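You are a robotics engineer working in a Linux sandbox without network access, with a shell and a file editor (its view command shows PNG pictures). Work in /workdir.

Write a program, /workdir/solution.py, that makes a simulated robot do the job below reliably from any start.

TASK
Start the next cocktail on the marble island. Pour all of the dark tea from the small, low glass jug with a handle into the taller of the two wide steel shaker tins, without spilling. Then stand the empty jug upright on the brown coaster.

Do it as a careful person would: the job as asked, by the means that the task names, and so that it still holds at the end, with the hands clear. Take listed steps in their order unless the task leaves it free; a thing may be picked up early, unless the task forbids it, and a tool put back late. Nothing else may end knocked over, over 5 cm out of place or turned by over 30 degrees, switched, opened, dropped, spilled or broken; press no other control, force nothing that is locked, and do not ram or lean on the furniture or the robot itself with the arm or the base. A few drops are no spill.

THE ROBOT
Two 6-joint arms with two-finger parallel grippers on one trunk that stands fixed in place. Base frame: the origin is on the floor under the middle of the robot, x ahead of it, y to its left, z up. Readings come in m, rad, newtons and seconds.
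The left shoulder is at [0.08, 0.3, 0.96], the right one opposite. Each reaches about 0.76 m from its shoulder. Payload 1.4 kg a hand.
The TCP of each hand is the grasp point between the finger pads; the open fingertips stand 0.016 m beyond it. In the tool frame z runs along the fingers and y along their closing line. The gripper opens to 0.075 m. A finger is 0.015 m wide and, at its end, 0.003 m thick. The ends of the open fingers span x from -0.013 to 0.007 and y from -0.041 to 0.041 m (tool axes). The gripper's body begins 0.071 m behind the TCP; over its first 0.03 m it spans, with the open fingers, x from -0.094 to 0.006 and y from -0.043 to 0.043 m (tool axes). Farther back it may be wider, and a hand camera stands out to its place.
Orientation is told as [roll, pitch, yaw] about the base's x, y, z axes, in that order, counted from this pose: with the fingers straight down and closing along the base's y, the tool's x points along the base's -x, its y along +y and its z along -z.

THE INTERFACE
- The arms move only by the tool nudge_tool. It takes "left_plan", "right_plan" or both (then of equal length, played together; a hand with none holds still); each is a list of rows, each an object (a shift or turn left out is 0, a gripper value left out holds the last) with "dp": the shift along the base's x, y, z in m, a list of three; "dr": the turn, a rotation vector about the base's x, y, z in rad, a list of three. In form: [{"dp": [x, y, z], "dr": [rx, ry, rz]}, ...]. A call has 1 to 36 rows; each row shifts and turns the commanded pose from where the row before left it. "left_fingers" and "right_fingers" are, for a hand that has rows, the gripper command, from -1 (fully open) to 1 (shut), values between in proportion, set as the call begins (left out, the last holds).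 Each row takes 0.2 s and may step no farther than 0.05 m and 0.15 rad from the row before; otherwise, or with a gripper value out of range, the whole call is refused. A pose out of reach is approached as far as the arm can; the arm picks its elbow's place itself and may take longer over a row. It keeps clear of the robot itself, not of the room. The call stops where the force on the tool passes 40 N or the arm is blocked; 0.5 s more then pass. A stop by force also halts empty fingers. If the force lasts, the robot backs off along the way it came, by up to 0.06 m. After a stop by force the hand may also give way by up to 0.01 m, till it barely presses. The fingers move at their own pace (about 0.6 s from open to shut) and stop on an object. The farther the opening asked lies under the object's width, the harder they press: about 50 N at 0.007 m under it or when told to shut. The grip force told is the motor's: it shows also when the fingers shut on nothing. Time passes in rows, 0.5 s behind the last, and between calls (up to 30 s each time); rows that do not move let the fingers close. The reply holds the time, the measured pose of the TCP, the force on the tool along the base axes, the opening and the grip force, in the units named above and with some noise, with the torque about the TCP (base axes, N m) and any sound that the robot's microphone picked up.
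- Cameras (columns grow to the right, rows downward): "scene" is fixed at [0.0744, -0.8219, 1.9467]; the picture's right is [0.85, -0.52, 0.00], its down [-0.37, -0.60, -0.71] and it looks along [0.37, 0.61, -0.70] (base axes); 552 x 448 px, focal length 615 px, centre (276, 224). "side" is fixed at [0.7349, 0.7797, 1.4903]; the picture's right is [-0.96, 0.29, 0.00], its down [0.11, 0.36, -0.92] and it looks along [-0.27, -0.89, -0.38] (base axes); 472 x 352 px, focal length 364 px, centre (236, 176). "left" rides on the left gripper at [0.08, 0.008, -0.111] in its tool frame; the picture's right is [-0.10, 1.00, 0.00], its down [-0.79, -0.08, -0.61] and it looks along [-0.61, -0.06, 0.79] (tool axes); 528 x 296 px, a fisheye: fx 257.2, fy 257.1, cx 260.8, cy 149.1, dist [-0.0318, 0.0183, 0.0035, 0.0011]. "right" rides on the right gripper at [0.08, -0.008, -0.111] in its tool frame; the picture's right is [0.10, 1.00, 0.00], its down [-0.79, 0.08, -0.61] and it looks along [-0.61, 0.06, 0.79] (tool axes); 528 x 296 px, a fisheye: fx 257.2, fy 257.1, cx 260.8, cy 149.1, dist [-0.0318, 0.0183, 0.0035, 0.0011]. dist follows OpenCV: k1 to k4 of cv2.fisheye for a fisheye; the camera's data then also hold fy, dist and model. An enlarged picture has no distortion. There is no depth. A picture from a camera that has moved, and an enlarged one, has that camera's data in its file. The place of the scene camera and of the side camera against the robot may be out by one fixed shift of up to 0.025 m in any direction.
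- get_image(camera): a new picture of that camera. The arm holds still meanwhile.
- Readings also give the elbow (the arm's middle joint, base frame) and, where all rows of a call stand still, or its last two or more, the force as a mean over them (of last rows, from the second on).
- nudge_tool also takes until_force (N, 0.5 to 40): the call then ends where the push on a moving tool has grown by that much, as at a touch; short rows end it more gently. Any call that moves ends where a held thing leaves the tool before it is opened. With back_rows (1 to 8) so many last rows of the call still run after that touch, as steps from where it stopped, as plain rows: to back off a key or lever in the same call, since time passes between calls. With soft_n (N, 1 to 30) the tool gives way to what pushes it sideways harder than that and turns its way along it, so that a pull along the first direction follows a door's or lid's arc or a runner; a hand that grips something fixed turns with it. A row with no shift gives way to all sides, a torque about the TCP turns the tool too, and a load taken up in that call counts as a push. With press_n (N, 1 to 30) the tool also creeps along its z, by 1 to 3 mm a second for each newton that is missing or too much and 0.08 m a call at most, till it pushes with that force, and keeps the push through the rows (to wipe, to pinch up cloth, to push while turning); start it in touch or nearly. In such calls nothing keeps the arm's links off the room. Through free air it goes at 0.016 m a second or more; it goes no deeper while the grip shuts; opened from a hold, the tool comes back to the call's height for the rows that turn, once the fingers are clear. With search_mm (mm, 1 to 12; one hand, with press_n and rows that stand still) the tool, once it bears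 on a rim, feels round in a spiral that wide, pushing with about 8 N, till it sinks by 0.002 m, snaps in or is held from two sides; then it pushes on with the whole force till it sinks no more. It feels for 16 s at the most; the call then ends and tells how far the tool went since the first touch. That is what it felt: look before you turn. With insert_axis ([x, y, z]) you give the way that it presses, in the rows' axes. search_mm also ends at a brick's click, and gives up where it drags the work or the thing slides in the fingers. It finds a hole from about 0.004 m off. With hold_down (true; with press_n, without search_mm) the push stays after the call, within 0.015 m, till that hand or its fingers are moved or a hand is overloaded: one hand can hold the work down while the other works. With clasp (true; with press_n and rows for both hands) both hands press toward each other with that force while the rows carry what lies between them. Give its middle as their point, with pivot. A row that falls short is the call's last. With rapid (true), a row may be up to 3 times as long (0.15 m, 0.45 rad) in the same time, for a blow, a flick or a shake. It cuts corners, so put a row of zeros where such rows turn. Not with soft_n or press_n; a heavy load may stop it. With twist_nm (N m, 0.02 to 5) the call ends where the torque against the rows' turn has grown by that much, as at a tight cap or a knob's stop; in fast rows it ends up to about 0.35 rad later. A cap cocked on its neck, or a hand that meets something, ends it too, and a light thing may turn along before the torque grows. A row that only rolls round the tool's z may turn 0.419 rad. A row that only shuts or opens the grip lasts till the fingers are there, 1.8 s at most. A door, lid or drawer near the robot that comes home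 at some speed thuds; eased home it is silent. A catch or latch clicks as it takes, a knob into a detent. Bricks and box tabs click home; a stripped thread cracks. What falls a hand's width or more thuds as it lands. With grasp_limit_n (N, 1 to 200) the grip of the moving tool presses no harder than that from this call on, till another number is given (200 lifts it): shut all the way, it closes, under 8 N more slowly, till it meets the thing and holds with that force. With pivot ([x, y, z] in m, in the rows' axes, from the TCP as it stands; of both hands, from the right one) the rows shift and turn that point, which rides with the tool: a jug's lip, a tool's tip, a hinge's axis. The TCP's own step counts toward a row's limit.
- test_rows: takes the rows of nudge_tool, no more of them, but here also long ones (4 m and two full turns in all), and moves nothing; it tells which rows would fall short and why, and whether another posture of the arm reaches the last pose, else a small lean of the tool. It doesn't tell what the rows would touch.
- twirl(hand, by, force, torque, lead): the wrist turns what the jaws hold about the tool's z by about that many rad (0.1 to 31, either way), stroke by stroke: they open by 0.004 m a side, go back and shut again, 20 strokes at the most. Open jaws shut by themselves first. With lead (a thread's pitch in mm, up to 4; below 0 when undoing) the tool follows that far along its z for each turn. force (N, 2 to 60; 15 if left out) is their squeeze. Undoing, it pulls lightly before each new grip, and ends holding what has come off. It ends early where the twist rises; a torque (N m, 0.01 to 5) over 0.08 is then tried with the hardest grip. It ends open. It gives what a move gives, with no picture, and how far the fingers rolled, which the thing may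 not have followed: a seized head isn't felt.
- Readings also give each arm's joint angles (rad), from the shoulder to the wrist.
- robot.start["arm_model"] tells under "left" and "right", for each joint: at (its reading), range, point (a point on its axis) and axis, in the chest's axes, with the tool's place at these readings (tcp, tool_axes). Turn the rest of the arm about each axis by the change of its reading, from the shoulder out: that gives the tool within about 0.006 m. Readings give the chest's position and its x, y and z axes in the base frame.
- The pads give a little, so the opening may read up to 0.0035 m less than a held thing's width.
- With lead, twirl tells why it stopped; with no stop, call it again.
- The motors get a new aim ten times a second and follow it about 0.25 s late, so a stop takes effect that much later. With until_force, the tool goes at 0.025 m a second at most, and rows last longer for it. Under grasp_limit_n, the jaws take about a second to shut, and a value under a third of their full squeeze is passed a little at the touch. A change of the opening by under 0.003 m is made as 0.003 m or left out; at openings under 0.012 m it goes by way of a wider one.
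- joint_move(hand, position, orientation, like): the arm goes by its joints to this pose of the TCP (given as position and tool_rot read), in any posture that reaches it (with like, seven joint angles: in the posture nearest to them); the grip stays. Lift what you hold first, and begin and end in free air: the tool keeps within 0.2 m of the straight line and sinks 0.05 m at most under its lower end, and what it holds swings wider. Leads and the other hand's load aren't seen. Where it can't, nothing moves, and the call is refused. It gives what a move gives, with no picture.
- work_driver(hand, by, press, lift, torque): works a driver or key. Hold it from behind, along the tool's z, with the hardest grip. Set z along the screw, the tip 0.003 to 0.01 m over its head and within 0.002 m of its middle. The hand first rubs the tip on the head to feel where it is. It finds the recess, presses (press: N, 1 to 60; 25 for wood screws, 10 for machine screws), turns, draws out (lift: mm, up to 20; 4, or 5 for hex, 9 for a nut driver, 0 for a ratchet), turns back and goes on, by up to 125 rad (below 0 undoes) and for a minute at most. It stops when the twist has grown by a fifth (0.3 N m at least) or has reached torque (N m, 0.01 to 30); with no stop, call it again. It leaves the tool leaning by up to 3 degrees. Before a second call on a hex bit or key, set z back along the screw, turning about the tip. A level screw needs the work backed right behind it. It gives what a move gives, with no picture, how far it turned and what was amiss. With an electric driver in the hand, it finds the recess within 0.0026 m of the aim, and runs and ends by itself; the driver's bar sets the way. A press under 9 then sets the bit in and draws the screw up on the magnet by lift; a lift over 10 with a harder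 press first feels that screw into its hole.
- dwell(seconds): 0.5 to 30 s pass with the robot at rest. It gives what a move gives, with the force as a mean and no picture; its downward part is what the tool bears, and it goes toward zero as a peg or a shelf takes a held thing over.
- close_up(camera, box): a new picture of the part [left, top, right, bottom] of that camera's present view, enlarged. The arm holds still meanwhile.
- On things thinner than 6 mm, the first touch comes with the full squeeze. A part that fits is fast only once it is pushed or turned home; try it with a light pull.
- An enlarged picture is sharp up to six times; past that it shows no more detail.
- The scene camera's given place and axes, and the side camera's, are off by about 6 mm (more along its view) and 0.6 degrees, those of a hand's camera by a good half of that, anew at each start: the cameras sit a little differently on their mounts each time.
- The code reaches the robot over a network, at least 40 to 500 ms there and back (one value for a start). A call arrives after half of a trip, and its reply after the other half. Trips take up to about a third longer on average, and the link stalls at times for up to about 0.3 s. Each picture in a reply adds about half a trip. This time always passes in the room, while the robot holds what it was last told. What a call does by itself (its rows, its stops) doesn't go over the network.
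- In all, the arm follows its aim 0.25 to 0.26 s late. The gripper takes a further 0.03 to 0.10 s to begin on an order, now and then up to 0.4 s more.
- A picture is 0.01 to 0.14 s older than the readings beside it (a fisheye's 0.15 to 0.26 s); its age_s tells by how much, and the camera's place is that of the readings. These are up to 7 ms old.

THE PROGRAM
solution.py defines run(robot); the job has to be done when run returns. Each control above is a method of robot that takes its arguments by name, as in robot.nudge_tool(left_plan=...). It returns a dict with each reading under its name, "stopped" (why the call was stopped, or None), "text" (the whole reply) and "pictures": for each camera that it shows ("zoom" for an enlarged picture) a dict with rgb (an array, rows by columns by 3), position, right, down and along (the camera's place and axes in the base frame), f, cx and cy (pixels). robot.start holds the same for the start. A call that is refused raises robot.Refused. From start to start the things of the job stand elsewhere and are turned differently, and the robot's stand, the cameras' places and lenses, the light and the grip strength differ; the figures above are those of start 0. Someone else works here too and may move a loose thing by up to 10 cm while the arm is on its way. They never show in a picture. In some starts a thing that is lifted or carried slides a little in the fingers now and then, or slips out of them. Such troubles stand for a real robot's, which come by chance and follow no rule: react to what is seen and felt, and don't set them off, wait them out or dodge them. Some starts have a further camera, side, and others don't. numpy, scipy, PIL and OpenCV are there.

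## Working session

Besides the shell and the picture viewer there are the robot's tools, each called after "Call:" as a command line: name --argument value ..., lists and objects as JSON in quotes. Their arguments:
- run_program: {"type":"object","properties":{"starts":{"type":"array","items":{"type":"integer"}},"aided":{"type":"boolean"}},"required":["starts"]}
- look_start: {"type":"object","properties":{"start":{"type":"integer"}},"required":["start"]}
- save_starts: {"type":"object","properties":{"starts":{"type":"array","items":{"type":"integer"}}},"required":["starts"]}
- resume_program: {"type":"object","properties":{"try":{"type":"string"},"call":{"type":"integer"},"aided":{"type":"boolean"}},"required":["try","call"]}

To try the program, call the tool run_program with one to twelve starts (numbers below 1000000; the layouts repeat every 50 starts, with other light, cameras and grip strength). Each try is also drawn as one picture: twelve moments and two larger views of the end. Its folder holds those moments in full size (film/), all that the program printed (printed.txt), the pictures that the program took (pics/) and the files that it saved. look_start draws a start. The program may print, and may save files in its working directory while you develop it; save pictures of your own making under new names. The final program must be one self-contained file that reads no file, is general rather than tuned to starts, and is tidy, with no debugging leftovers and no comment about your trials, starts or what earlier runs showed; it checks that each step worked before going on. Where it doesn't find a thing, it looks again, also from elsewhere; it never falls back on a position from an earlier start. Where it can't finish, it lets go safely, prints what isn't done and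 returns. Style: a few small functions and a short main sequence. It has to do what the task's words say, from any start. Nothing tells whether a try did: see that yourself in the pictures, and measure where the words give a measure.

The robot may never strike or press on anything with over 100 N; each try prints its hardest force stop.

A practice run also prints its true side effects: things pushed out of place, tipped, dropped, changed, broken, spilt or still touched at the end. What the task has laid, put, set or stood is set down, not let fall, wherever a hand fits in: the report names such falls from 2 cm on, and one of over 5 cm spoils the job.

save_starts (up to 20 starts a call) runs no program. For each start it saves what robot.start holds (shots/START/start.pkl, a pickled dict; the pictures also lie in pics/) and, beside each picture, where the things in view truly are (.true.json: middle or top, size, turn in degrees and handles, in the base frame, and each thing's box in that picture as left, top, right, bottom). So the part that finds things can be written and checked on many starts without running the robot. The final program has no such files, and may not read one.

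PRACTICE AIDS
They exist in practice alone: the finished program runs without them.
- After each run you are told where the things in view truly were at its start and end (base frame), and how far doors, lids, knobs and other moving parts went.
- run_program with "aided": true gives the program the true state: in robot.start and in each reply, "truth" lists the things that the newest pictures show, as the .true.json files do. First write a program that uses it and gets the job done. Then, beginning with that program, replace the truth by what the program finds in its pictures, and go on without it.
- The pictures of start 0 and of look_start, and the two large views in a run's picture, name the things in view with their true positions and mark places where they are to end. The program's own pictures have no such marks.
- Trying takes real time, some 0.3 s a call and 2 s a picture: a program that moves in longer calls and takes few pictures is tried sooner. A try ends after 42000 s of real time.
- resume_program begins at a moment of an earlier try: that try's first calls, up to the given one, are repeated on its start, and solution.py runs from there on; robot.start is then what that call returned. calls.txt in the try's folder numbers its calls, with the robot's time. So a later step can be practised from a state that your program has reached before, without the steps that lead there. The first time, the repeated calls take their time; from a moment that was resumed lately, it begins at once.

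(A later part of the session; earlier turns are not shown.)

```bash
cd /workdir; cat src/d_hand.py src/e_job.py; cat harness.py
```

```text
# ---------------------------------------------------------------- moving

class Hand:
    """One arm: its last readings, and smooth moves through waypoints."""

    def __init__(self, robot, name):
        self.robot, self.name = robot, name
        self.offset = np.zeros(3)   # added to the readings, as the hand's camera has shown them to be out
        self.grip = None            # the hand's pose in the frame of the jug that it holds
        self.read(robot.start)
        self.first_pose = self.aim = self.pose

    @property
    def shoulder(self):
        return SHOULDERS[self.name] + self.offset

    @property
    def rest(self):
        return tool(self.shoulder + (0.19, 0, 0.06), 0.0, np.radians(25))

    @property
    def lookout(self):
        inward = -np.sign(self.shoulder[1]) * np.radians(25)
        return tool(self.shoulder + 0.37 * level(inward) + 0.155 * UP, inward, np.radians(40))

    def relocate(self, by):
        self.offset, self.pose, self.aim = self.offset + by, shifted(self.pose, by), shifted(self.aim, by)

    def read(self, reply):
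        turn = Rotation.from_euler("xyz", reply[f"{self.name}_tool_rot"]).as_rotvec()
        self.pose = frame(reply[f"{self.name}_position"] + self.offset, turn) @ tool((0, 0, 0), 0.0, 0.0)
        self.gap, self.squeeze = reply[f"{self.name}_finger_gap"], reply[f"{self.name}_finger_force"]
        if self.grip is not None and self.gap < 0.002:
            self.grip, self.aim = None, self.pose
            raise Trouble("the jug slipped out of the fingers")

    def wait(self, seconds=0.5):
        self.read(self.robot.dwell(seconds=seconds))

    def send(self, rows, **options):
        reply = self.robot.nudge_tool(**{f"{self.name}_plan": rows}, **options)
        self.read(reply)
        if reply["stopped"] or "out of reach" in reply["text"]:
            self.aim = self.pose
            return False
        return True

    def move(self, *waypoints, speed=0.15, turn_speed=0.6, correct=1.0):
        """Ease through the waypoints; correct is how much of the arm's present lag is made up."""
        waypoints = np.array([along([self.aim, self.pose], np.array([correct]))[0], *waypoints])
        shift, turn = (np.linalg.norm(step, axis=1) for step in step_between(waypoints[:-1], waypoints[1:]))
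        clock = np.cumsum([0, *np.maximum(shift / speed, turn / turn_speed) + 1e-6])
        pieces = int(np.ceil(clock[-1] / 5.8))
        count = int(np.ceil(1.1 * clock[-1] / pieces / 0.2)) + 2
        pace = np.minimum(np.minimum(np.arange(count), np.arange(count)[::-1]) + 1, 3.0)
        part = np.cumsum([0, *pace]) / pace.sum()
        for piece in range(pieces):
            poses = along(waypoints, np.interp((piece + part) / pieces * clock[-1], clock, np.arange(len(clock))))
            self.aim = poses[-1]
            if not self.send([{"dp": dp.tolist(), "dr": dr.tolist()} for dp, dr in zip(*step_between(poses[:-1], poses[1:]))]):
                return False
        return True

    def miss(self, goal):
        return np.linalg.norm(place_of(goal) - place_of(self.pose))

    def settle(self, goal, tolerance=0.003):
        """Move to the goal, and again while the soft joints leave the hand beside it."""
        self.move(goal, speed=0.05)
        for _ in range(2):
            if self.miss(goal) > tolerance:
                self.move(goal, speed=0.05, correct=0.7)

    def open_to(self, gap, force=200):
        self.send([{}] * 5, grasp_limit_n=force, **{f"{self.name}_fingers": 1 - 2 * gap / 0.075})

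    def shut(self):
        """Let the fingers find the thing slowly, then take it anew with full force; whether they hold it."""
        self.open_to(0, force=5)
        self.open_to(0.015)
        self.open_to(0)
        return self.gap > 0.002 and self.squeeze > 25

    def travel(self, goal, posts):
        """Go to the goal by the one of a few routes that keeps best clear of the posts."""
        routes = [[goal]] + [[drawn_in(self, self.pose, first), drawn_in(self, goal, last), goal]
                             for first, last in product((0, 0.05, 0.1, 0.17), repeat=2)]
        least, tightness = np.array([path_risk(self, [self.pose, *route], posts) for route in routes]).T
        best = np.argmin(tightness)
        if least[best] < -CLEARANCE:
            raise Trouble(f"the {self.name} arm has no clear way")
        self.move(*routes[best], speed=0.15 if self.grip is None else 0.09)
        if self.miss(goal) > 0.04:
            raise Trouble(f"the {self.name} arm did not get where it was sent")

    def sink(self, depth):
        """Aim lower by this much; returns how far the hand really went."""
        height = self.pose[2, 3]
        self.move(shifted(self.aim, -depth * UP), speed=0.03, correct=0)
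        return height - self.pose[2, 3]

    def touch_down(self):
        """Lower the held jug till the hand no longer follows, let it swing level, and ease the push."""
        self.sink(0.015)
        if not any(self.sink(0.009) < 0.003 for _ in range(9)):
            raise Trouble("the jug met nothing to stand on")
        if droop(self.grip) > 0.008:
            self.open_to(0, force=3)
            self.sink(droop(self.grip) - 0.005)
        self.move(self.pose, correct=0.4)


# ---------------------------------------------------------------- the job

MOUTH = TIN_HEIGHT * UP


class Job:
    """The steps of the job; each checks its work and raises Trouble if it has to be tried again."""

    def __init__(self, robot):
        self.hands = self.left, self.right = Hand(robot, "left"), Hand(robot, "right")
        self.sight = Sight(robot, self.hands)
        self.origin = None      # where the jug was last picked up

    def withdraw(self):
        for hand in self.hands:
            if hand.miss(hand.rest) > 0.04:
                hand.travel(hand.rest, self.sight.posts(TIN))

    def survey(self):
        """Find the things with the fixed cameras, or else with the hands', and align the hands."""
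        sight = self.sight
        self.withdraw()
        missing = [kind for kind in (TIN, JUG, COASTER) if not sight.search(kind, sight.fixed)]
        for hand in self.hands:
            if missing or not hand.offset.any():
                hand.open_to(OPENING)
                hand.move(hand.lookout)
                hand.wait()
                if not hand.offset.any():
                    sight.align(hand)
                missing = [kind for kind in missing if not sight.search(kind, [hand.name])]
                self.withdraw()
        for kind in missing:
            if kind not in sight.at:
                raise Trouble(f"the {kind.name} was not found")

    def approach(self, hand, kind, viewpoint, point):
        """Bring the hand to its viewpoint of the thing, following the thing if it has been moved."""
        sight = self.sight
        for _ in range(4):
            hand.travel(viewpoint(sight.at[kind]), sight.posts(TIN, *[JUG] * (hand.grip is None)))
            if sight.confirm(hand, kind, point) and hand.miss(viewpoint(sight.at[kind])) < 0.04:
                return
        if hand.grip is None:
            hand.relocate(-hand.offset)
        raise Trouble(f"the {hand.name} hand lost sight of the {kind.name}")

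    def grasp(self, hand, grip):
        """Close in on the jug by sight and shut the fingers on it."""
        sight = self.sight
        self.approach(hand, JUG, lambda jug: way_in(hand, jug, grip)[0], place_of(grip))
        sight.search(TIN, sight.fixed)
        if hold_margin(hand, sight.at[JUG], grip, sight.posts(TIN)) < -0.005:
            raise Trouble("the jug stands badly for this grip")
        hand.settle(way_in(hand, sight.at[JUG], grip)[1], 0.006)
        if not sight.track(hand, JUG, 1.5 * FINE, place_of(grip)):
            raise Trouble("the jug is no longer in front of the fingers")
        self.origin = sight.at[JUG]
        hand.settle(self.origin @ grip)
        if hand.miss(self.origin @ grip) > 0.012:
            raise Trouble("the fingers did not get to the jug")
        if not hand.shut():
            raise Trouble("the fingers got no firm hold")

    def slide(self, hand, grip, place):
        """Pinch the jug's wall and slide it on the counter, so that it stays level."""
        self.grasp(hand, grip)
        pinch = np.linalg.inv(self.origin) @ shifted(hand.pose, -0.006 * UP)
        hand.move(*along([self.origin, place], np.linspace(0, 1, 12)) @ pinch, speed=0.04, turn_speed=0.3, correct=0)
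        self.sight.at[JUG] = stood_up(hand.pose @ np.linalg.inv(pinch), place_of(pinch))
        self.release(hand)

    def pick_up(self, hand):
        """Grip the jug's handle and lift it a little."""
        self.grasp(hand, HANDLE_GRIP)
        hand.grip = np.linalg.inv(self.origin) @ hand.pose
        hand.move(drawn_in(hand, hand.pose, 0.03, 0.06), speed=0.05)
        hand.wait()
        self.sight.check_grip(hand)
        if has_slid(hand.grip):
            self.release(hand)
            raise Trouble("the jug slid in the fingers as it was lifted")

    def carry_over(self, hand, place):
        hand.travel(overhead(hand, place) @ hand.grip, self.sight.posts(TIN))

    def put(self, hand, place):
        """Set the held jug down there and draw the open hand away."""
        if hand.pose[2, 3] > COUNTER_Z + TIN_HEIGHT:
            self.carry_over(hand, place)
        goal = shifted(place @ levelled(hand.grip), droop(hand.grip) * UP)
        hand.travel(drawn_in(hand, goal, 0.018, 0.035), self.sight.posts(TIN))
        hand.settle(shifted(goal, 0.015 * UP), 0.004)
        self.release(hand)

    def release(self, hand):
        if hand.grip is not None:
            hand.touch_down()
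            self.sight.at[JUG] = stood_up(hand.pose @ np.linalg.inv(levelled(hand.grip)), place_of(hand.grip))
        hand.grip = None
        hand.open_to(0, force=3)
        hand.open_to(OPENING)
        hand.move(drawn_back(hand.pose, 0.015, 0.04), drawn_back(hand.pose, 0.08, 0.055), speed=0.06)

    def next_move(self, jug, taker, holder=None):
        jugs = free_poses(jug, self.sight.at[TIN], self.sight.at[COASTER])
        return plan_move(jugs, self.hands, taker, self.sight.posts(TIN), holder)

    def get_hold(self, taker):
        """Take the jug by its handle with this hand, turning it on the counter first where needed."""
        for _ in range(6):
            self.survey()
            hand, grip, goal = self.next_move(self.sight.at[JUG], taker)
            if grip is not HANDLE_GRIP:
                self.slide(hand, grip, goal)
                continue
            self.pick_up(hand)
            if goal is None:
                return
            self.put(hand, goal)
        raise Trouble("the jug's handle could not be brought within reach")

    def tip(self, hand):
        """Tip the jug over the tin in stages, with a look at both before each, and bring it upright again."""
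        sight, tin = self.sight, self.sight.at[TIN]
        jugs, spare = plan_pour(hand, tin, sight.posts(TIN))
        if spare < -0.012:
            raise Trouble("the tin is out of reach for pouring")
        hand.move(*jugs[:3] @ hand.grip, speed=0.06, turn_speed=0.3)
        sight.search(TIN, sight.fixed)
        if apart(sight.at[TIN], tin) < 0.03:
            sight.at[TIN] = tin
            if sight.track(hand, TIN, 1.5 * FINE, MOUTH):
                for stage in (jugs[2:4], jugs[4:8], jugs[8:10], jugs[10:]):
                    sight.check_grip(hand)
                    hand.move(*stage @ hand.grip, speed=0.04, turn_speed=0.22, correct=0.7)
                    sight.track(hand, TIN, 1.5 * FINE, MOUTH)
                hand.wait(2)
                hand.move(*jugs[11:1:-1] @ hand.grip, turn_speed=0.5, correct=0)
        hand.move(jugs[0] @ hand.grip, turn_speed=0.5)

    def pour(self):
        """Empty the jug into the tall tin."""
        hand, sight = self.right, self.sight
        self.get_hold(hand)
        self.carry_over(hand, self.origin)
        for _ in range(4):
            self.approach(hand, TIN, lambda tin: beside(hand, tin) @ hand.grip, MOUTH)
            sight.check_grip(hand)
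            if has_slid(hand.grip):
                raise Trouble("the jug has slid in the fingers")
            self.tip(hand)
            hand.travel(beside(hand, sight.at[TIN]) @ hand.grip, sight.posts(TIN))
            hand.wait()
            jug = sight.check_grip(hand)
            if not shows_tea(sight.picture, jug):
                return
        raise Trouble("there is still tea in the jug")

    def landing(self, hand):
        """The jug's pose on the coaster for this hand."""
        place, spare = plan_landing(hand, self.sight.at[COASTER], self.sight.posts(TIN))
        if spare < -0.004:
            raise Trouble(f"the {hand.name} hand does not reach the coaster")
        return place

    def land(self):
        """Stand the jug on the coaster, by way of the left hand if the right one does not reach it well."""
        hand, sight = self.right, self.sight
        if hand.grip is not None:
            sight.search(COASTER, sight.fixed)
            if plan_landing(hand, sight.at[COASTER], sight.posts(TIN))[1] < 0.012:
                self.put(hand, self.next_move(self.origin, self.left, holder=hand)[2])
        if hand.grip is not None:
            self.carry_over(hand, sight.at[COASTER])
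        else:
            hand = self.left
            self.survey()
            if apart(sight.at[JUG], sight.at[COASTER]) < 0.015:
                return
            self.get_hold(hand)
        self.approach(hand, COASTER, lambda _: drawn_back(self.landing(hand) @ levelled(hand.grip), 0.07, 0.055 + droop(hand.grip)),
                      COASTER_HEIGHT * UP)
        sight.check_grip(hand)
        self.put(hand, self.landing(hand))
        hand.wait()
        (jug, jug_seen), (coaster, coaster_seen) = (sight.measure(hand.name, kind, sight.at[kind], NEAR) for kind in (JUG, COASTER))
        if not jug_seen or apart(jug, coaster if coaster_seen else sight.at[COASTER]) > 0.02:
            raise Trouble("the jug is not seen on the middle of the coaster")
        self.withdraw()

    def let_go(self):
        """Set down what is held, and draw the hands clear."""
        for hand in self.hands:
            with suppress(Trouble):
                if hand.grip is not None:
                    self.put(hand, self.origin)
            if hand.grip is not None or (hand.pose[2, 3] < COUNTER_Z + 0.14 and hand.pose[0, 3] > 0.42):
                self.release(hand)
        self.withdraw()


def run(robot):
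    job = Job(robot)
    steps = {"pouring the tea into the tall tin": job.pour, "standing the jug on the coaster": job.land}
    for _ in range(10):
        try:
            for name, step in list(steps.items()):
                step()
                del steps[name]
            return
        except (Trouble, robot.Refused) as trouble:
            print(f"Trouble while {name}: {trouble}.")
            with suppress(Trouble, robot.Refused):
                job.let_go()
    print("Not done:", " and ".join(steps))


# ================= dev harness (not part of the final program)
import pickle, traceback, time
_run = run
def run(robot):
    TR={}; TEXT=[]; LOG=[]; ST={'t':0,'call':0,'job':None,'prev':{}}
    def say(*a): TEXT.append(f"{ST['call']:3d} {ST['t']:5.0f} "+' '.join(map(str,a)))
    def mm(v): return (np.asarray(v)*1000).round().astype(int).tolist()
    NAMES={'jug':'small glass jug','tall tin':'large shaker tin','coaster':'coaster'}
    def note(r):
        for t in r.get('truth') or []:
            n=t['name']
            if n in NAMES.values() and n in TR and np.linalg.norm(np.subtract(TR[n]['centre'],t['centre']))>0.012 and n!='small glass jug':
                say('MOVED',n,TR[n]['centre'],'->',t['centre'],TR[n]['yaw'],t['yaw']); print('moved:',n)
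            if n=='small glass jug': ST['touched']=ST['job'] is not None and any(h.grip is not None for h in ST['job'].hands)
            TR[n]=t
        ST['t']=r.get('time_s',ST['t'])
    def tpose(kind):
        t=TR.get(NAMES[kind.name])
        if t is None: return None
        y=np.radians(t['yaw']); c=np.array(t['centre'])
        return upright(c-0.0333*UP+0.01*level(y),y) if kind is JUG else upright([*c[:2],COUNTER_Z])
    class R:
        Refused=robot.Refused; start=robot.start
        def __getattr__(s,n):
            def f(**k):
                ST['call']+=1; r=getattr(robot,n)(**k); note(r)
                if n=='nudge_tool':
                    if any(v==1 for a,v in k.items() if a.endswith('fingers')): ST['touched']=True
                    if r['stopped'] or 'out of reach' in r['text']: h=[a[:-5] for a in k if a.endswith('_plan')][0]; say('  STOP',h,(r['stopped'] or '')[:60],[l.split('(',1)[1][:90] for l in r['text'].split('\n') if 'reach' in l][:1],np.round(r[h+'_joint angles'],2).tolist())
                return r
            return f
    note(robot.start); G=globals(); _fit=G['fit']; LAST={}
    def fit2(picture,outlines,guess,spread,pivot):
        pose,q=_fit(picture,outlines,guess,spread,pivot)
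        if not(spread is HELD and LAST and q<LAST['q']+0.005): LAST.update(pose=pose,q=q,picture=picture)
        return pose,q
    G['fit']=fit2
    def keep(**k):
        p={a:b for a,b in LAST['picture'].items() if a not in('edges','rgb')}; p['jpg']=cv2.imencode('.png',LAST['picture']['rgb'])[1]
        LOG.append(dict(k,z=p,fit=LAST['pose'],q=LAST['q'],truth={n:TR.get(n) for n in NAMES.values()},call=ST['call']))
    def wrap_method(cls,name,before=None,after=None):
        f=getattr(cls,name)
        def g(s,*a,**k):
            c=before(s,*a,**k) if before else None
            r=f(s,*a,**k)
            if after: after(s,c,r,*a,**k)
            return r
        setattr(cls,name,g)
    def m_after(s,c,r,camera,kind,guess,spread,scan_yaw=False):
        r=r[0] if r[1] else None
        if not LAST: say('  measure',camera,kind.name,'out of view'); return
        P=LAST['pose']; T=tpose(kind); pt=kind.middle*UP; keep(camera=camera,kind=kind.name,guess=guess,spread=spread,ok=r is not None)
        say(f"  #{len(LOG)-1} {camera} {kind.name} s{spread[0]*1000:.0f} q{LAST['q']:.2f}",'' if r is not None else 'REJECT','-guess',mm((apply(P,pt)-apply(guess,pt))[0]),'-true',T is not None and mm((apply(P,pt)-apply(T,pt))[0]),f"yaw{np.degrees(wrap(yaw_of(P)-yaw_of(T))):.0f} tilt{np.degrees(np.arccos(P[2,2])):.0f}" if kind is JUG and T is not None else '')
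    wrap_method(Sight,'measure',lambda *a,**k:LAST.clear(),m_after)
    def g_after(s,old,r,hand):
        if not LAST: return
        keep(camera=hand.name,kind='held',guess=hand.pose@np.linalg.inv(old),spread=HELD,ok=True); g=hand.grip; t=TR.get('small glass jug',{})
        rgb=s.picture['rgb'].astype(np.float32)+8; tint=np.log(rgb[...,2]/rgb[...,1]); pts=0.03*level(np.radians(np.r_[-130:-59:5,60:131:5]))+0.008*UP
        tea=np.median(sample(tint,*project(s.picture,apply(r[None],pts))))-np.median(tint)
        say(f"  #{len(LOG)-1} grip q{LAST['q']:.2f}",mm(place_of(g)-place_of(HANDLE_GRIP)),'rot',np.degrees(step_between(HANDLE_GRIP,g)[1]).round().tolist(),'gap',hand.gap,'true tilt',t.get('tilt'),'z',t.get('foot_top_z',[0])[0],f'tea {tea:.2f}')
    wrap_method(Sight,'check_grip',lambda s,h:(LAST.clear(),h.grip)[1],g_after)
    for n in('survey','pour','land','let_go'): wrap_method(Job,n,lambda s,*a,n=n:(ST.update(job=s),say(n,*[getattr(x,'name',x) for x in a])))
    def twist(s,h):
        j=TR['small glass jug']; R().get_image(camera=h.name); k=TR['small glass jug']; return f"tw{(k['yaw']-j['yaw']+180)%360-180:.0f}/{k['tilt']}"
    wrap_method(Job,'grasp',lambda s,h,g:say('take',h.name,'H' if g is HANDLE_GRIP else 'W',mm(hold_margin(h,s.sight.at[JUG],g,s.sight.posts(TIN))),'off',mm(h.offset)),lambda s,c,r,h,g:say('  miss',mm(place_of(np.linalg.inv(s.origin)@h.pose)-place_of(g)),mm(h.gap),round(h.squeeze),twist(s,h)))
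    def sl_after(s,c,r,h,g,p):
        R().get_image(camera='scene'); j=TR['small glass jug']; say('  slid',c,'->',j.get('yaw'),'wanted',round(np.degrees(yaw_of(p))))
    wrap_method(Job,'slide',lambda s,h,g,p:TR.get('small glass jug',{}).get('yaw'),sl_after)
    wrap_method(Job,'put',lambda s,h,p:say('put',h.name,mm(place_of(p)),round(np.degrees(yaw_of(p)))),lambda s,c,r,h,p:say('  put off by',mm(place_of(s.sight.at[JUG])-place_of(p))))
    def mv_after(s,c,r,*w,**k):
        if ST.get('td') is not None: ST['td'].append(mm(s.pose[2,3]-c[2,3]))
        if k.get('speed') in (0.04,0.06) and 'turn_speed' in k and s.grip is not None: ST['lag']=mm(place_of(s.pose)-place_of(w[-1])); ST['stage']=apply(w[-1]@np.linalg.inv(s.grip),np.array([-0.01,0,0.0335]))[0]-place_of(ST['job'].sight.at[TIN])-TIN_HEIGHT*UP
    def tr_after(s,c,r,hand,kind,spread,point):
        if ST.get('stage') is not None and 'truth' in robot.start:
            j=TR['small glass jug']; say('   stage',j['tilt'],mm(np.subtract(j['centre'],TR['large shaker tin']['centre'])-0.0875*UP-ST.pop('stage')),'lag',ST['lag'])
    wrap_method(Sight,'track',None,tr_after)
    wrap_method(Hand,'move',lambda s,*a,**k:s.pose,mv_after)
    wrap_method(Hand,'touch_down',lambda s:ST.update(td=[]),lambda s,c,r:(say('  down',ST['td']),ST.update(td=None)))
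    _print=print
    def print2(*a): say('PRINT',*a); _print(*a)
    G['print']=print2
    try: _run(R())
    except Exception: say(traceback.format_exc()); _print(traceback.format_exc()[-600:])
    finally:
        j,c=tpose(JUG),tpose(COASTER)
        if j is not None: say('final',mm(place_of(j)-place_of(c)))
        pickle.dump(LOG,open('log.pkl','wb')); open('text.txt','w').write('\n'.join(TEXT)+'\n')
```

```bash
cd /workdir; ls runs | tail -40; cat exp2.py; cat brief.py
```

```text
011_start33
011_start36
011_start39
012_start0
012_start4
013_start1
013_start13
013_start2
013_start3
013_start30
013_start38
013_start5
013_start7
014_start38
015_start13
015_start2
015_start38
015_start7
016_start7
017_start2
017_start3
017_start38
017_start7
018_start3
018_start38
019_start3
020_start2
021_start0
021_start2
021_start22
021_start38
021_start5
021_start7
022_start7
023_start7
024_start7
025_start7
026_start7
027_start7
028_start0

# ---- experiment: wall pinch
def run(robot):
    TR={}; LASTR={}
    class R:
        Refused=robot.Refused; start=robot.start
        def __getattr__(s,n):
            def f(**k):
                r=getattr(robot,n)(**k); LASTR.update(r)
                for t in r.get('truth') or []: TR[t['name']]=t
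                return r
            return f
    rb=R(); job=Job(rb); G=globals(); sight=job.sight; right,left=job.right,job.left
    for k in range(3):
        job.survey(); hand,grip,goal=job.next_move(sight.at[JUG],right)
        if grip is HANDLE_GRIP: break
        n=[0]
        def tell(tag):
            sight.enlarge(hand.name,hand.pose,0.0,0.09); cv2.imwrite(f'w{k}_{n[0]}.png',sight.picture['rgb'][...,::-1]); n[0]+=1
            j=TR['small glass jug']; print(' ',tag,j['yaw'],j['tilt'],j['centre'],'hand',round(np.degrees(angle_of(hand.pose[:3,2]))),(1000*place_of(hand.pose)).round(),hand.gap,hand.squeeze)
        print(hand.name,'grip at',round(np.degrees(angle_of(place_of(grip)))),'heading',round(np.degrees(angle_of(grip[:3,2]))),'to',round(np.degrees(yaw_of(goal))),(1000*(place_of(goal)-place_of(sight.at[JUG]))).round())
        job.grasp(hand,grip); tell('shut')
        pinch=np.linalg.inv(job.origin)@shifted(hand.pose,-0.006*UP)
        P=along([job.origin,goal],np.linspace(0,1,12))@pinch
        hand.move(*P[:6],speed=0.04,turn_speed=0.3,correct=0); tell('half')
        hand.move(*P[6:],speed=0.04,turn_speed=0.3,correct=0); tell('end')
        hand.open_to(0,force=3); hand.open_to(OPENING); tell('open')
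        hand.move(drawn_back(hand.pose, 0.015, 0.04), drawn_back(hand.pose, 0.08, 0.055), speed=0.06); tell('away')
import sys,re,glob
for f in sorted(glob.glob(f'runs/{sys.argv[1]}/text.txt')):
    print('==',f.split('/')[1]); o=[]
    for l in open(f):
        t=l[10:].strip(); m=re.match(r'#(\d+) (\w+) (.*?) s(\d+) q([\d.]+) (REJECT)? ?-guess (\[.*?\]) -true (\[.*?\]|False) ?(yaw(-?\d+))?',t)
        if m:
            i,cam,kind,s,q,rej,g,tr,_,yaw=m.groups(); g=eval(g); q=float(q); lim={'jug':.13,'tall tin':.23,'coaster':.2}[kind]
            far=max(map(abs,g))>(7 if s=='8' else 20 if s=='13' else 40) or (tr!='False' and max(map(abs,eval(tr)))>35)
            if rej or q<lim or far or (yaw and abs(int(yaw))>4): o.append(f"#{i} {cam} {kind} s{s} q{q} {rej or ''} g{g} t{tr} y{yaw}")
        elif 'grip' in t and t.startswith('#'):
            m=re.match(r'#(\d+) grip q([\d.]+) (\[.*?\]) rot (\[.*?\]).*tea (.*)',t); p,r=eval(m[3]),eval(m[4])
            o.append(f"g{int(r[1])}" +(f"(#{m[1]} q{m[2]} {p} {r})" if float(m[2])<.12 or max(map(abs,p))>7 or max(abs(r[0]),abs(r[2]))>3 else '')+f"t{m[5][:-1] if 0 else m[5]}".replace('0.','.'))
        elif t.startswith('jug-tin'):
            a,b=[eval(x) for x in re.findall(r'\[.*?\]',t)]; o.append('err'+str([x-y for x,y in zip(a,b)]))
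        elif t.startswith(('survey','poured True','pour','put r','put l')) and not t.startswith('poured False'): continue
        else: o.append(re.sub(r' gap.*','',t)[:110] if not l.startswith(('Trace','  File')) else l)
    print(' | '.join(o).replace(', ',','))
```

```bash
cd /workdir; cut -c1-150 runs/021_start7/text.txt | sed -n 1,75p; echo; cut -c1-150 runs/021_start0/text.txt | grep -n -E "take|miss|grip|PRINT" | head -30; tail -45 solution.py
```

```text
  0     0 pour
  0     0 survey
  4     5   #0 scene tall tin s20 q0.37  -guess [-2, -1, 5] -true [8, -11, 5] 
  6     5   #1 scene jug s20 q0.21  -guess [-7, -6, -1] -true [13, -15, -1] yaw0 tilt0
  8     5   #2 scene coaster s20 q0.27  -guess [-2, -5, 8] -true [9, -20, 8] 
 13    15   #3 scene jug s20 q0.21  -guess [0, 0, -1] -true [13, -14, -1] yaw0 tilt0
 14    15   #4 left jug s25 q0.25  -guess [-28, 23, -19] -true [-15, 8, -18] yaw-1 tilt1
 20    28   #5 scene jug s20 q0.16  -guess [-7, -6, 10] -true [6, -21, 10] yaw-1 tilt0
 21    28   #6 right jug s25 q0.18  -guess [-23, 3, -31] -true [-12, -14, -30] yaw-2 tilt2
 22    34 take left W 50 off [24, -20, 11]
 25    40   #7 left jug s13 q0.20  -guess [12, -2, 2] -true [23, -18, 2] yaw-1 tilt4
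 27    40   #8 scene tall tin s20 q0.36  -guess [-2, -1, 4] -true [8, -11, 4] 
 30    46   #9 left jug s8 q0.17  -guess [-1, 3, -2] -true [10, -13, -1] yaw-1 tilt3
 36    58   miss [2, 6, 3] 5 52 tw0/2
 41    72   slid -90.0 -> 10.0 wanted -1
 41    72 survey
 44    76   #10 scene tall tin s20 q0.36  -guess [-2, -1, 4] -true [8, -11, 4] 
 46    76   #11 scene jug s20 q0.23  -guess [1, 1, -9] -true [16, -11, 2] yaw-1 tilt0
 48    76   #12 scene coaster s20 q0.29  -guess [5, 7, -8] -true [17, -7, -8] 
 48    76 take right H 92 off [17, -6, 18]
 51    85   #13 right jug s13 q0.18  -guess [17, 1, 0] -true [34, -9, 0] yaw2 tilt7
 53    85   #14 scene tall tin s20 q0.36  -guess [-2, -1, 4] -true [8, -11, 4] 
 56    90   #15 right jug s8 q0.14  -guess [3, 0, -1] -true [20, -10, -1] yaw2 tilt6
 61   101   miss [2, -1, 2] 6 53 tw0/6
 64   105   #16 grip q0.13 [0, -1, 2] rot [-1.0, 2.0, -0.0] gap 0.0065 true tilt 4 z 0.93 tea 0.10
 65   108   STOP right stopped in row 5 (right hand): the held thing left the tool; [] [0.64, 0.35, 0.0, 1.44, 0.39, 1.82, 0.2]
 65   108 PRINT Trouble while pouring the tea into the tall tin: the jug slipped out of the fingers.
 65   108 let_go
 69   119 pour
 69   119 survey
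 71   119   #17 scene tall tin s20 q0.37  -guess [-2, -1, 4] -true [8, -11, 4] 
 73   119   #18 scene jug s20 q0.24 REJECT -guess [-53, -17, 0] -true [17, -10, 0] yaw-0 tilt1
 74   119   #19 scene jug s20 q0.23  -guess [-7, -8, 1] -true [16, -10, 1] yaw-0 tilt0
 76   119   #20 scene coaster s20 q0.29  -guess [1, 2, -4] -true [14, -11, -4] 
 76   119 take right H 92 off [-3, -6, 11]
 79   128   #21 right jug s13 q0.18  -guess [-3, -3, -3] -true [14, -13, -3] yaw3 tilt6
 81   128   #22 scene tall tin s20 q0.37  -guess [-2, -1, 4] -true [8, -11, 4] 
 85   135   #23 right jug s8 q0.15  -guess [4, 2, 0] -true [20, -8, 1] yaw2 tilt6
 91   146   miss [3, -1, 1] 6 53 tw0/7
 94   150   #24 grip q0.15 [-1, -1, 2] rot [-1.0, 5.0, -0.0] gap 0.0065 true tilt 4 z 0.932 tea 0.09
 96   158   STOP right stopped in row 11 (right hand): the held thing left the tool [] [0.48, -0.14, 0.0, 1.58, 0.59, 1.85, 0.11]
 96   158 PRINT Trouble while pouring the tea into the tall tin: the jug slipped out of the fingers.
 96   158 let_go
 97   161 pour
 97   161 survey
 99   161   #25 scene tall tin s20 q0.36  -guess [-2, -1, 5] -true [8, -11, 5] 
101   161   #26 scene jug s20 q0.08 REJECT -guess [-29, 28, -14] -true [574, 713, 901] yaw142 tilt0
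102   161   #27 scene jug s20 q0.05 REJECT -guess [31, -31, 25] -true [732, 679, 940] yaw-146 tilt0
103   161   #28 scene jug s20 q0.06 REJECT -guess [-14, 6, 10] -true [569, 620, 926] yaw-148 tilt0
104   161   #29 scene jug s50 q0.07 REJECT -guess [-23, -60, -4] -true [580, 625, 911] yaw-142 tilt1
106   161   #30 side jug s20 q0.07 REJECT -guess [-53, -10, 34] -true [549, 675, 950] yaw2 tilt0
107   161   #31 side jug s50 q0.08 REJECT -guess [97, 72, -23] -true [700, 757, 892] yaw122 tilt1
109   161   #32 scene coaster s20 q0.28  -guess [0, 0, -1] -true [13, -13, -1] 
114   177   #33 left jug s25 q0.06 REJECT -guess [-25, 11, 50] -true [578, 696, 965] yaw154 tilt1
115   177   #34 left jug s25 q0.06 REJECT -guess [15, -32, 22] -true [646, 545, 937] yaw145 tilt3
116   177   #35 left jug s25 q0.08 REJECT -guess [6, -6, 34] -true [690, 642, 949] yaw-12 tilt4
117   177   #36 left jug s25 q0.08 REJECT -guess [10, 0, -39] -true [548, 732, 876] yaw-37 tilt2
118   177   #37 left jug s25 q0.11  -guess [45, -9, 42] -true [670, 739, 957] yaw74 tilt4
119   187 take left W 44 off [9, -21, 5]
122   192   #38 left jug s13 q0.07 REJECT -guess [9, -15, -13] -true [679, 724, 944] yaw75 tilt3
124   192   #39 scene jug s20 q0.06 REJECT -guess [-21, -3, -21] -true [649, 736, 937] yaw104 tilt0
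125   192   #40 scene jug s20 q0.06 REJECT -guess [47, -16, 5] -true [752, 690, 920] yaw-146 tilt0
126   192   #41 scene jug s50 q0.11 REJECT -guess [138, -59, 2] -true [808, 680, 959] yaw-150 tilt3
128   192   #42 side jug s20 q0.07 REJECT -guess [-20, -31, 24] -true [650, 708, 981] yaw-163 tilt0
129   192   #43 side jug s50 q0.16 REJECT -guess [166, -79, -1] -true [836, 660, 957] yaw-146 tilt1
131   192   #44 left jug s25 q0.09 REJECT -guess [12, -27, -15] -true [682, 712, 942] yaw169 tilt4
132   192   #45 left jug s50 q0.08 REJECT -guess [-24, 60, -7] -true [646, 799, 951] yaw35 tilt1
135   206   #46 left jug s13 q0.07 REJECT -guess [-33, -26, 10] -true [636, 713, 967] yaw77 tilt2
137   206   #47 scene jug s20 q0.05 REJECT -guess [-16, 24, -12] -true [654, 763, 945] yaw83 tilt0
138   206   #48 scene jug s20 q0.06 REJECT -guess [56, -21, 8] -true [755, 688, 923] yaw75 tilt0
139   206   #49 scene jug s50 q0.11 REJECT -guess [133, -61, 8] -true [803, 678, 966] yaw168 tilt3
141   206   #50 side jug s20 q0.06 REJECT -guess [-24, -27, 23] -true [646, 712, 980] yaw-58 tilt0
142   206   #51 side jug s50 q0.17 REJECT -guess [167, -80, 1] -true [837, 659, 958] yaw-146 tilt1
144   206   #52 left jug s25 q0.09 REJECT -guess [-36, -26, 19] -true [634, 713, 976] yaw59 tilt1
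145   206   #53 left jug s50 q0.08 REJECT -guess [-42, -54, 9] -true [628, 685, 967] yaw-77 tilt2

10: 22    38 take right H 55 off [-4, 16, 7]
14: 36    62   miss [2, 0, 1] 6 50 tw0/1
15: 39    67   #10 grip q0.14 [-1, -1, 1] rot [0.0, -0.0, -0.0] gap 0.0065 true tilt 5 z 0.93 tea 0.00
17: 40    71 PRINT Trouble while pouring the tea into the tall tin: the jug slipped out of the fingers.
25: 48    75 take right H 87 off [-15, 19, 5]
29: 61   102 PRINT Trouble while pouring the tea into the tall tin: the fingers got no firm hold.
36: 71   113 take right H 57 off [-16, 16, 3]
40: 84   139   miss [1, -1, 2] 6 50 tw0/2
41: 87   144   #24 grip q0.15 [-1, -1, -1] rot [-0.0, -0.0, 0.0] gap 0.0065 true tilt 4 z 0.94 tea 0.14
44: 94   153   #27 grip q0.16 [-1, -1, 2] rot [0.0, -6.0, -0.0] gap 0.0063 true tilt 6 z 1.111 tea 0.21
48:100   162   #30 grip q0.15 [0, -1, 1] rot [0.0, -8.0, -0.0] gap 0.0063 true tilt 22 z 1.11 tea 0.18
51:104   168   #32 grip q0.14 [1, 0, 2] rot [1.0, -7.0, -1.0] gap 0.0063 true tilt 30 z 1.092 tea 0.12
54:108   176   #34 grip q0.14 [-1, 0, 4] rot [1.0, -4.0, 0.0] gap 0.0063 true tilt 70 z 1.095 tea 0.08
57:112   183   #36 grip q0.14 [1, 0, 5] rot [0.0, -2.0, 0.0] gap 0.0053 true tilt 92 z 1.113 tea 0.01
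60:121   205   #38 grip q0.18 [-1, -2, 4] rot [-0.0, -3.0, 0.0] gap 0.0051 true tilt 12 z 1.113 tea -0.01
75:148   232 take left H 57 off [-7, 25, -18]
79:161   263   miss [3, -2, 2] 6 50 tw0/4
80:164   267   #50 grip q0.15 [1, 0, 2] rot [-1.0, 5.0, 0.0] gap 0.0063 true tilt 5 z 0.945 tea 0.00
82:168   274   #52 grip q0.14 [4, -1, 2] rot [-1.0, 6.0, -0.0] gap 0.0063 true tilt 2 z 0.982 tea 0.05
88:181   296 PRINT Trouble while standing the jug on the coaster: the jug is not seen on the middle of the coaster.
99:197   310 take left H 108 off [-12, 18, -17]
103:210   339   miss [1, 0, 1] 6 50 tw0/2
104:213   343   #64 grip q0.14 [4, 0, 2] rot [0.0, 6.0, -0.0] gap 0.0063 true tilt 3 z 0.955 tea 0.04
106:217   348   #66 grip q0.13 [3, 0, 3] rot [-1.0, 6.0, -0.0] gap 0.0063 true tilt 2 z 0.985 tea 0.04
112:230   370 PRINT Trouble while standing the jug on the coaster: the jug is not seen on the middle of the coaster.
123:246   383 take left H 107 off [-11, 21, -16]
127:259   413   miss [3, 0, 3] 6 50 tw0/2
128:262   417   #78 grip q0.14 [5, -1, 3] rot [-0.0, 5.0, -0.0] gap 0.0063 true tilt 3 z 0.953 tea 0.03
130:266   422   #80 grip q0.14 [4, 0, 5] rot [-1.0, 7.0, 0.0] gap 0.0063 true tilt 2 z 0.986 tea 0.04
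136:279   444 PRINT Trouble while standing the jug on the coaster: the jug is not seen on the middle of the coaster.
import numpy as np
from scipy.spatial.transform import Rotation
def run(robot):
    def look(r):
        z=robot.close_up(camera='right',box=[160,20,370,230]); j=[t for t in z['truth'] if t['name']=='small glass jug'][0]
        p=np.array(r['right_position'])
        print(round(1000*(p[2]-z0)),round(1000*(j['centre'][2]-0.948)),f"t{j['tilt']} f{r['right_wrist_force'][2]:.0f}",'' if r['right_finger_gap']>0.005 else r['right_finger_gap'],(r['stopped'] or '')[:20],end='| ')
        return r['right_finger_gap']>0.002
    r=robot.dwell(seconds=0.5); z0=r['right_position'][2]; look(r)
    for k in range(22):
        if not look(robot.nudge_tool(right_plan=[{'dp':[0,0,0.002]}]*3)): break
```

```bash
cd /workdir; for r in 013_start7 015_start7 016_start7 017_start7 017_start2 021_start2 021_start5 021_start38; do echo "== $r"; grep -E "take|miss|grip|PRINT|STOP|put " runs/$r/text.txt | cut -c1-125 | sed 's/  */ /g; s/, /,/g' | head -24; done
```

```text
== 013_start7
 18 25 take left W
 30 48 STOP stopped in row 10 (left hand): the held thing left the tool; the commanded pose is now the measured one []
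 30 48 PRINT Trouble while pouring the tea into the tall tin: the jug slipped out of the fingers.
 49 77 take left H
 62 99 #16 grip q0.18 [2,0,0] rot [1.0,1.0,1.0] gap 0.0068 true tilt 3 z 0.938 tea 0.36
 62 99 put left [556,50,913] 24
 71 118 put off by [5,-1,-3]
 83 131 take right H
 97 154 #24 grip q0.13 [-1,-1,-3] rot [1.0,4.0,1.0] gap 0.006 true tilt 6 z 0.925 tea 0.10
103 166 #26 grip q0.18 [-4,-1,-7] rot [0.0,-5.0,-0.0] gap 0.0057 true tilt 8 z 1.115 tea 0.18
112 181 #29 grip q0.18 [-4,-1,-8] rot [-0.0,-8.0,-0.0] gap 0.0057 true tilt 7 z 1.107 tea 0.22
122 191 #33 grip q0.16 [3,-1,-8] rot [-0.0,-10.0,-2.0] gap 0.0057 true tilt 7 z 1.134 tea 0.17
131 205 #36 grip q0.16 [-3,-1,-8] rot [-0.0,-8.0,-0.0] gap 0.0057 true tilt 7 z 1.108 tea 0.24
141 216 #40 grip q0.16 [1,-1,-7] rot [0.0,-8.0,-1.0] gap 0.0057 true tilt 7 z 1.134 tea 0.16
150 230 #43 grip q0.16 [-4,-1,-7] rot [-0.0,-8.0,-0.0] gap 0.0057 true tilt 7 z 1.108 tea 0.22
160 240 #47 grip q0.16 [1,-1,-8] rot [-0.0,-9.0,-2.0] gap 0.0057 true tilt 7 z 1.134 tea 0.15
169 254 #50 grip q0.15 [-3,-1,-8] rot [-0.0,-9.0,-0.0] gap 0.0057 true tilt 7 z 1.106 tea 0.23
169 254 PRINT Trouble while pouring the tea into the tall tin: there is still tea in the jug.
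170 258 put right [573,39,898] 24
181 278 put off by [8,7,8]
195 296 take right H
207 317 #58 grip q0.18 [-9,-2,20] rot [5.0,-8.0,1.0] gap 0.0065 true tilt 7 z 0.913 tea 0.69
208 320 STOP stopped in row 8 (right hand): the held thing left the tool; the commanded pose is now the measured one []
208 320 PRINT Trouble while pouring the tea into the tall tin: the jug slipped out of the fingers.
== 015_start7
 22 31 take left W 56 off [23,-20,11]
 35 53 put left [602,17,915] -8
 43 69 put off by [8,-4,7]
 50 73 take right H 40 off [14,-8,21]
 64 98 #16 grip q0.20 [-9,-3,18] rot [5.0,-8.0,0.0] gap 0.0065 true tilt 8 z 0.912 tea 0.29
 64 98 PRINT Trouble while pouring the tea into the tall tin: the jug has slid in the fingers.
 64 98 put right [607,22,915] -10
 65 102 STOP right stopped in row 5 (right hand): the held thing left the tool; [] [0.78,0.65,0.0,1.05,0.6,2.33,0.5
 74 111 take right H 50 off [-3,-4,8]
 90 138 #23 grip q0.18 [-4,-1,-1] rot [2.0,4.0,1.0] gap 0.0062 true tilt 2 z 0.941 tea 0.24
 91 142 STOP right stopped in row 9 (right hand): the held thing left the tool; [] [0.64,0.3,0.0,1.23,0.61,1.86,0.2
 91 142 PRINT Trouble while pouring the tea into the tall tin: the jug slipped out of the fingers.
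105 146 take left W -6 off [12,-19,10]
115 172 PRINT Trouble while pouring the tea into the tall tin: the left arm has no clear way.
125 182 take left W -134 off [12,-19,10]
125 182 PRINT Trouble while pouring the tea into the tall tin: the left arm has no clear way.
132 182 take left W -134 off [12,-19,10]
132 182 PRINT Trouble while pouring the tea into the tall tin: the left arm has no clear way.
139 182 take left W -134 off [12,-19,10]
139 182 PRINT Trouble while pouring the tea into the tall tin: the left arm has no clear way.
146 182 take left W -134 off [12,-19,10]
146 182 PRINT Trouble while pouring the tea into the tall tin: the left arm has no clear way.
152 182 take left W -134 off [12,-19,10]
152 182 PRINT Trouble while pouring the tea into the tall tin: the left arm has no clear way.
== 016_start7
== 017_start7
 22 34 take left W 51 off [23,-20,10]
 33 54 miss [4,-1,0] 6
 46 74 take right H 25 off [17,-6,19]
 56 96 miss [0,1,2] 9
 60 102 #16 grip q0.17 [-3,-1,2] rot [-0.0,3.0,-1.0] gap 0.0065 true tilt 4 z 0.936 tea 0.21
 68 112 #20 grip q0.17 [0,-1,4] rot [-1.0,2.0,-1.0] gap 0.0065 true tilt 13 z 1.134 tea 0.12
 75 122 #24 grip q0.14 [-3,-2,3] rot [0.0,1.0,-0.0] gap 0.0065 true tilt 27 z 1.108 tea 0.10
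 79 126 #26 grip q0.12 [-4,-1,1] rot [-0.0,-2.0,0.0] gap 0.0065 true tilt 37 z 1.1 tea 0.08
 83 134 #28 grip q0.13 [-3,-1,1] rot [-0.0,-0.0,0.0] gap 0.0062 true tilt 79 z 1.114 tea 0.01
 87 140 #30 grip q0.12 [-3,-1,2] rot [0.0,2.0,0.0] gap 0.006 true tilt 99 z 1.118 tea 0.00
 96 161 #32 grip q0.17 [-3,-1,3] rot [-0.0,1.0,-0.0] gap 0.006 true tilt 13 z 1.101 tea -0.03
 98 161 put right [605,16,915] 3
107 182 put off by [6,7,12]
120 186 take left W -51 off [9,-21,6]
127 202 PRINT Trouble while standing the jug on the coaster: the left arm has no clear way.
143 216 take left W -40 off [50,9,-37]
150 233 PRINT Trouble while standing the jug on the coaster: the left arm has no clear way.
166 247 take left W -128 off [46,11,-30]
166 247 PRINT Trouble while standing the jug on the coaster: the left arm has no clear way.
178 247 take left W -42 off [46,11,-30]
185 271 PRINT Trouble while standing the jug on the coaster: the left arm has no clear way.
201 285 take left W -43 off [45,11,-33]
208 302 PRINT Trouble while standing the jug on the coaster: the left arm has no clear way.
224 316 take left H -28 off [64,-5,-100]
== 017_start2
 22 32 take right W 46 off [-2,-10,-3]
 32 50 miss [5,-3,5] 6
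 45 67 take right W 71 off [3,-6,-9]
 58 91 miss [4,-1,4] 6
 71 107 take right W 57 off [3,-6,-8]
 82 130 miss [3,-3,6] 6
 86 138 STOP right ["row 1: the arm can't take that pose from this posture; short by 0.0 m and 0.052 rad)"] [0.57,0.76,
 95 145 take right W 68 off [0,-2,-8]
106 168 miss [4,-2,3] 6
119 184 take right W 60 off [2,-6,-8]
131 208 miss [4,-2,4] 6
144 223 take right W 52 off [0,-3,-7]
155 246 miss [4,-2,4] 6
161 259 PRINT Trouble while pouring the tea into the tall tin: the jug's handle could not be brought within reach.
171 271 take right W 55 off [0,-3,-7]
182 294 miss [3,-3,2] 7
195 309 take right W 57 off [-1,-3,-7]
208 333 miss [3,-5,0] 7
221 348 take right W 61 off [-1,-2,-7]
233 371 miss [4,-2,4] 6
246 386 take right W 27 off [2,-5,-8]
258 408 miss [3,3,2] 7
262 416 STOP right ["row 1: the arm can't take that pose from this posture; short by 0.0 m and 0.052 rad)"] [0.51,0.68,
271 423 take right W 46 off [-5,1,-7]
== 021_start2
 24 36 take right W 57 off [-2,-10,-3]
 37 57 miss [-2,1,2] 5 55 tw0/0
 49 72 take right W 36 off [3,-7,-8]
 64 98 miss [-3,-3,-1] 8 55 tw0/2
 76 115 take right H 41 off [11,-2,-8]
 89 138 miss [2,-3,1] 6 54 tw0/1
 92 142 #24 grip q0.18 [-6,-3,25] rot [0.0,2.0,-0.0] gap 0.0065 true tilt 2 z 0.915 tea 0.32
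 98 154 PRINT Trouble while pouring the tea into the tall tin: the jug slid in the fingers as it was lifted.
108 165 take right H 64 off [6,-6,-7]
122 190 miss [2,0,1] 6 54 tw0/2
125 193 #31 grip q0.19 [-3,-3,2] rot [-0.0,3.0,-0.0] gap 0.0057 true tilt 3 z 0.938 tea 0.23
132 202 #34 grip q0.16 [-3,-4,3] rot [0.0,-3.0,-1.0] gap 0.0055 true tilt 5 z 1.111 tea 0.26
138 209 #37 grip q0.16 [-3,-4,4] rot [-0.0,-5.0,-0.0] gap 0.0055 true tilt 19 z 1.102 tea 0.17
142 214 #39 grip q0.15 [-4,-4,5] rot [0.0,-4.0,-0.0] gap 0.0055 true tilt 27 z 1.089 tea 0.10
146 222 #41 grip q0.14 [-4,-2,3] rot [-0.0,-3.0,-1.0] gap 0.0052 true tilt 67 z 1.09 tea 0.08
150 228 #43 grip q0.14 [-3,-3,4] rot [1.0,-1.0,0.0] gap 0.0052 true tilt 88 z 1.116 tea 0.01
159 248 #45 grip q0.18 [-4,-4,2] rot [0.0,-2.0,-0.0] gap 0.0052 true tilt 10 z 1.113 tea -0.03
166 258 #48 grip q0.18 [-5,-4,3] rot [-0.0,-1.0,0.0] gap 0.0052 true tilt 4 z 0.974 tea 0.03
166 258 put right [578,156,921] 42
175 275 put off by [4,6,3]
== 021_start5
 22 37 take left W 42 off [-20,45,-4]
 35 61 miss [1,-3,3] 7 50 tw0/0
 47 79 take right H 56 off [-19,42,5]
 62 110 miss [0,0,0] 7 50 tw0/0
 65 114 #16 grip q0.15 [1,1,-1] rot [-0.0,1.0,0.0] gap 0.0067 true tilt 6 z 0.923 tea 0.35
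 72 125 #19 grip q0.15 [1,1,-1] rot [-0.0,1.0,0.0] gap 0.0067 true tilt 13 z 1.126 tea 0.24
 78 135 #22 grip q0.14 [2,1,-1] rot [-1.0,1.0,1.0] gap 0.0067 true tilt 24 z 1.113 tea 0.13
 82 141 #24 grip q0.14 [4,2,1] rot [-1.0,1.0,1.0] gap 0.0067 true tilt 28 z 1.09 tea 0.08
 86 150 #26 grip q0.12 [4,4,1] rot [-1.0,2.0,-1.0] gap 0.0065 true tilt 69 z 1.095 tea 0.08
 90 157 #28 grip q0.13 [4,5,0] rot [-2.0,0.0,-0.0] gap 0.0065 true tilt 90 z 1.111 tea 0.00
 99 179 #30 grip q0.14 [2,1,0] rot [-1.0,-0.0,1.0] gap 0.0065 true tilt 9 z 1.103 tea 0.00
101 179 put right [547,128,915] 11
111 203 put off by [7,5,11]
127 208 take left H 84 off [-17,39,-3]
140 241 miss [4,-1,3] 6 50 tw0/4
143 246 #43 grip q0.14 [3,2,2] rot [-0.0,3.0,0.0] gap 0.0065 true tilt 7 z 0.947 tea 0.02
147 252 #45 grip q0.14 [2,2,5] rot [-1.0,3.0,0.0] gap 0.0065 true tilt 5 z 0.969 tea 0.04
147 252 put left [517,266,921] -9
156 272 put off by [9,-1,-2]
== 021_start38
 22 33 take right W 29 off [-9,6,-16]
 36 56 miss [-3,5,-1] 7 58 tw0/1
 48 74 take left W 63 off [-5,7,27]
 61 99 miss [3,0,5] 8 58 tw0/2
 73 117 take right H 65 off [-8,4,-13]
 86 140 miss [2,3,2] 6 58 tw0/5
 89 144 #22 grip q0.19 [1,-5,23] rot [-3.0,2.0,-2.0] gap 0.0067 true tilt 5 z 0.912 tea 0.27
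 95 156 PRINT Trouble while pouring the tea into the tall tin: the jug slid in the fingers as it was lifted.
102 160 take right H 76 off [-9,4,-10]
115 183 miss [3,3,3] 6 58 tw0/5
118 187 #29 grip q0.18 [3,-5,28] rot [-3.0,1.0,-1.0] gap 0.0067 true tilt 4 z 0.913 tea 0.48
124 199 PRINT Trouble while pouring the tea into the tall tin: the jug slid in the fingers as it was lifted.
131 203 take right H 75 off [-9,4,-10]
145 228 miss [1,3,0] 6 58 tw0/5
148 232 #36 grip q0.16 [-2,-5,-2] rot [0.0,5.0,-1.0] gap 0.0064 true tilt 10 z 0.934 tea 0.04
155 241 #39 grip q0.16 [-2,-5,-2] rot [0.0,2.0,-1.0] gap 0.0064 true tilt 6 z 1.1 tea 0.20
161 249 #42 grip q0.15 [-3,-4,-2] rot [0.0,2.0,-1.0] gap 0.0064 true tilt 17 z 1.116 tea 0.26
165 255 #44 grip q0.14 [-4,-3,-2] rot [-1.0,2.0,-2.0] gap 0.0064 true tilt 24 z 1.093 tea 0.15
169 262 #46 grip q0.13 [-2,-3,-3] rot [1.0,1.0,-0.0] gap 0.0062 true tilt 63 z 1.086 tea 0.06
173 269 #48 grip q0.15 [-1,-2,-3] rot [1.0,1.0,0.0] gap 0.0062 true tilt 86 z 1.112 tea 0.06
182 290 #50 grip q0.16 [-3,-5,-2] rot [-0.0,-2.0,1.0] gap 0.0061 true tilt 4 z 1.123 tea -0.01
191 300 #54 grip q0.16 [-5,-5,-6] rot [-0.0,-16.0,0.0] gap 0.0061 true tilt 14 z 0.968 tea 0.02
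191 300 put right [515,133,921] 43
204 324 put off by [7,8,0]grep: runs/016_start7/text.txt: No such file or directory
```

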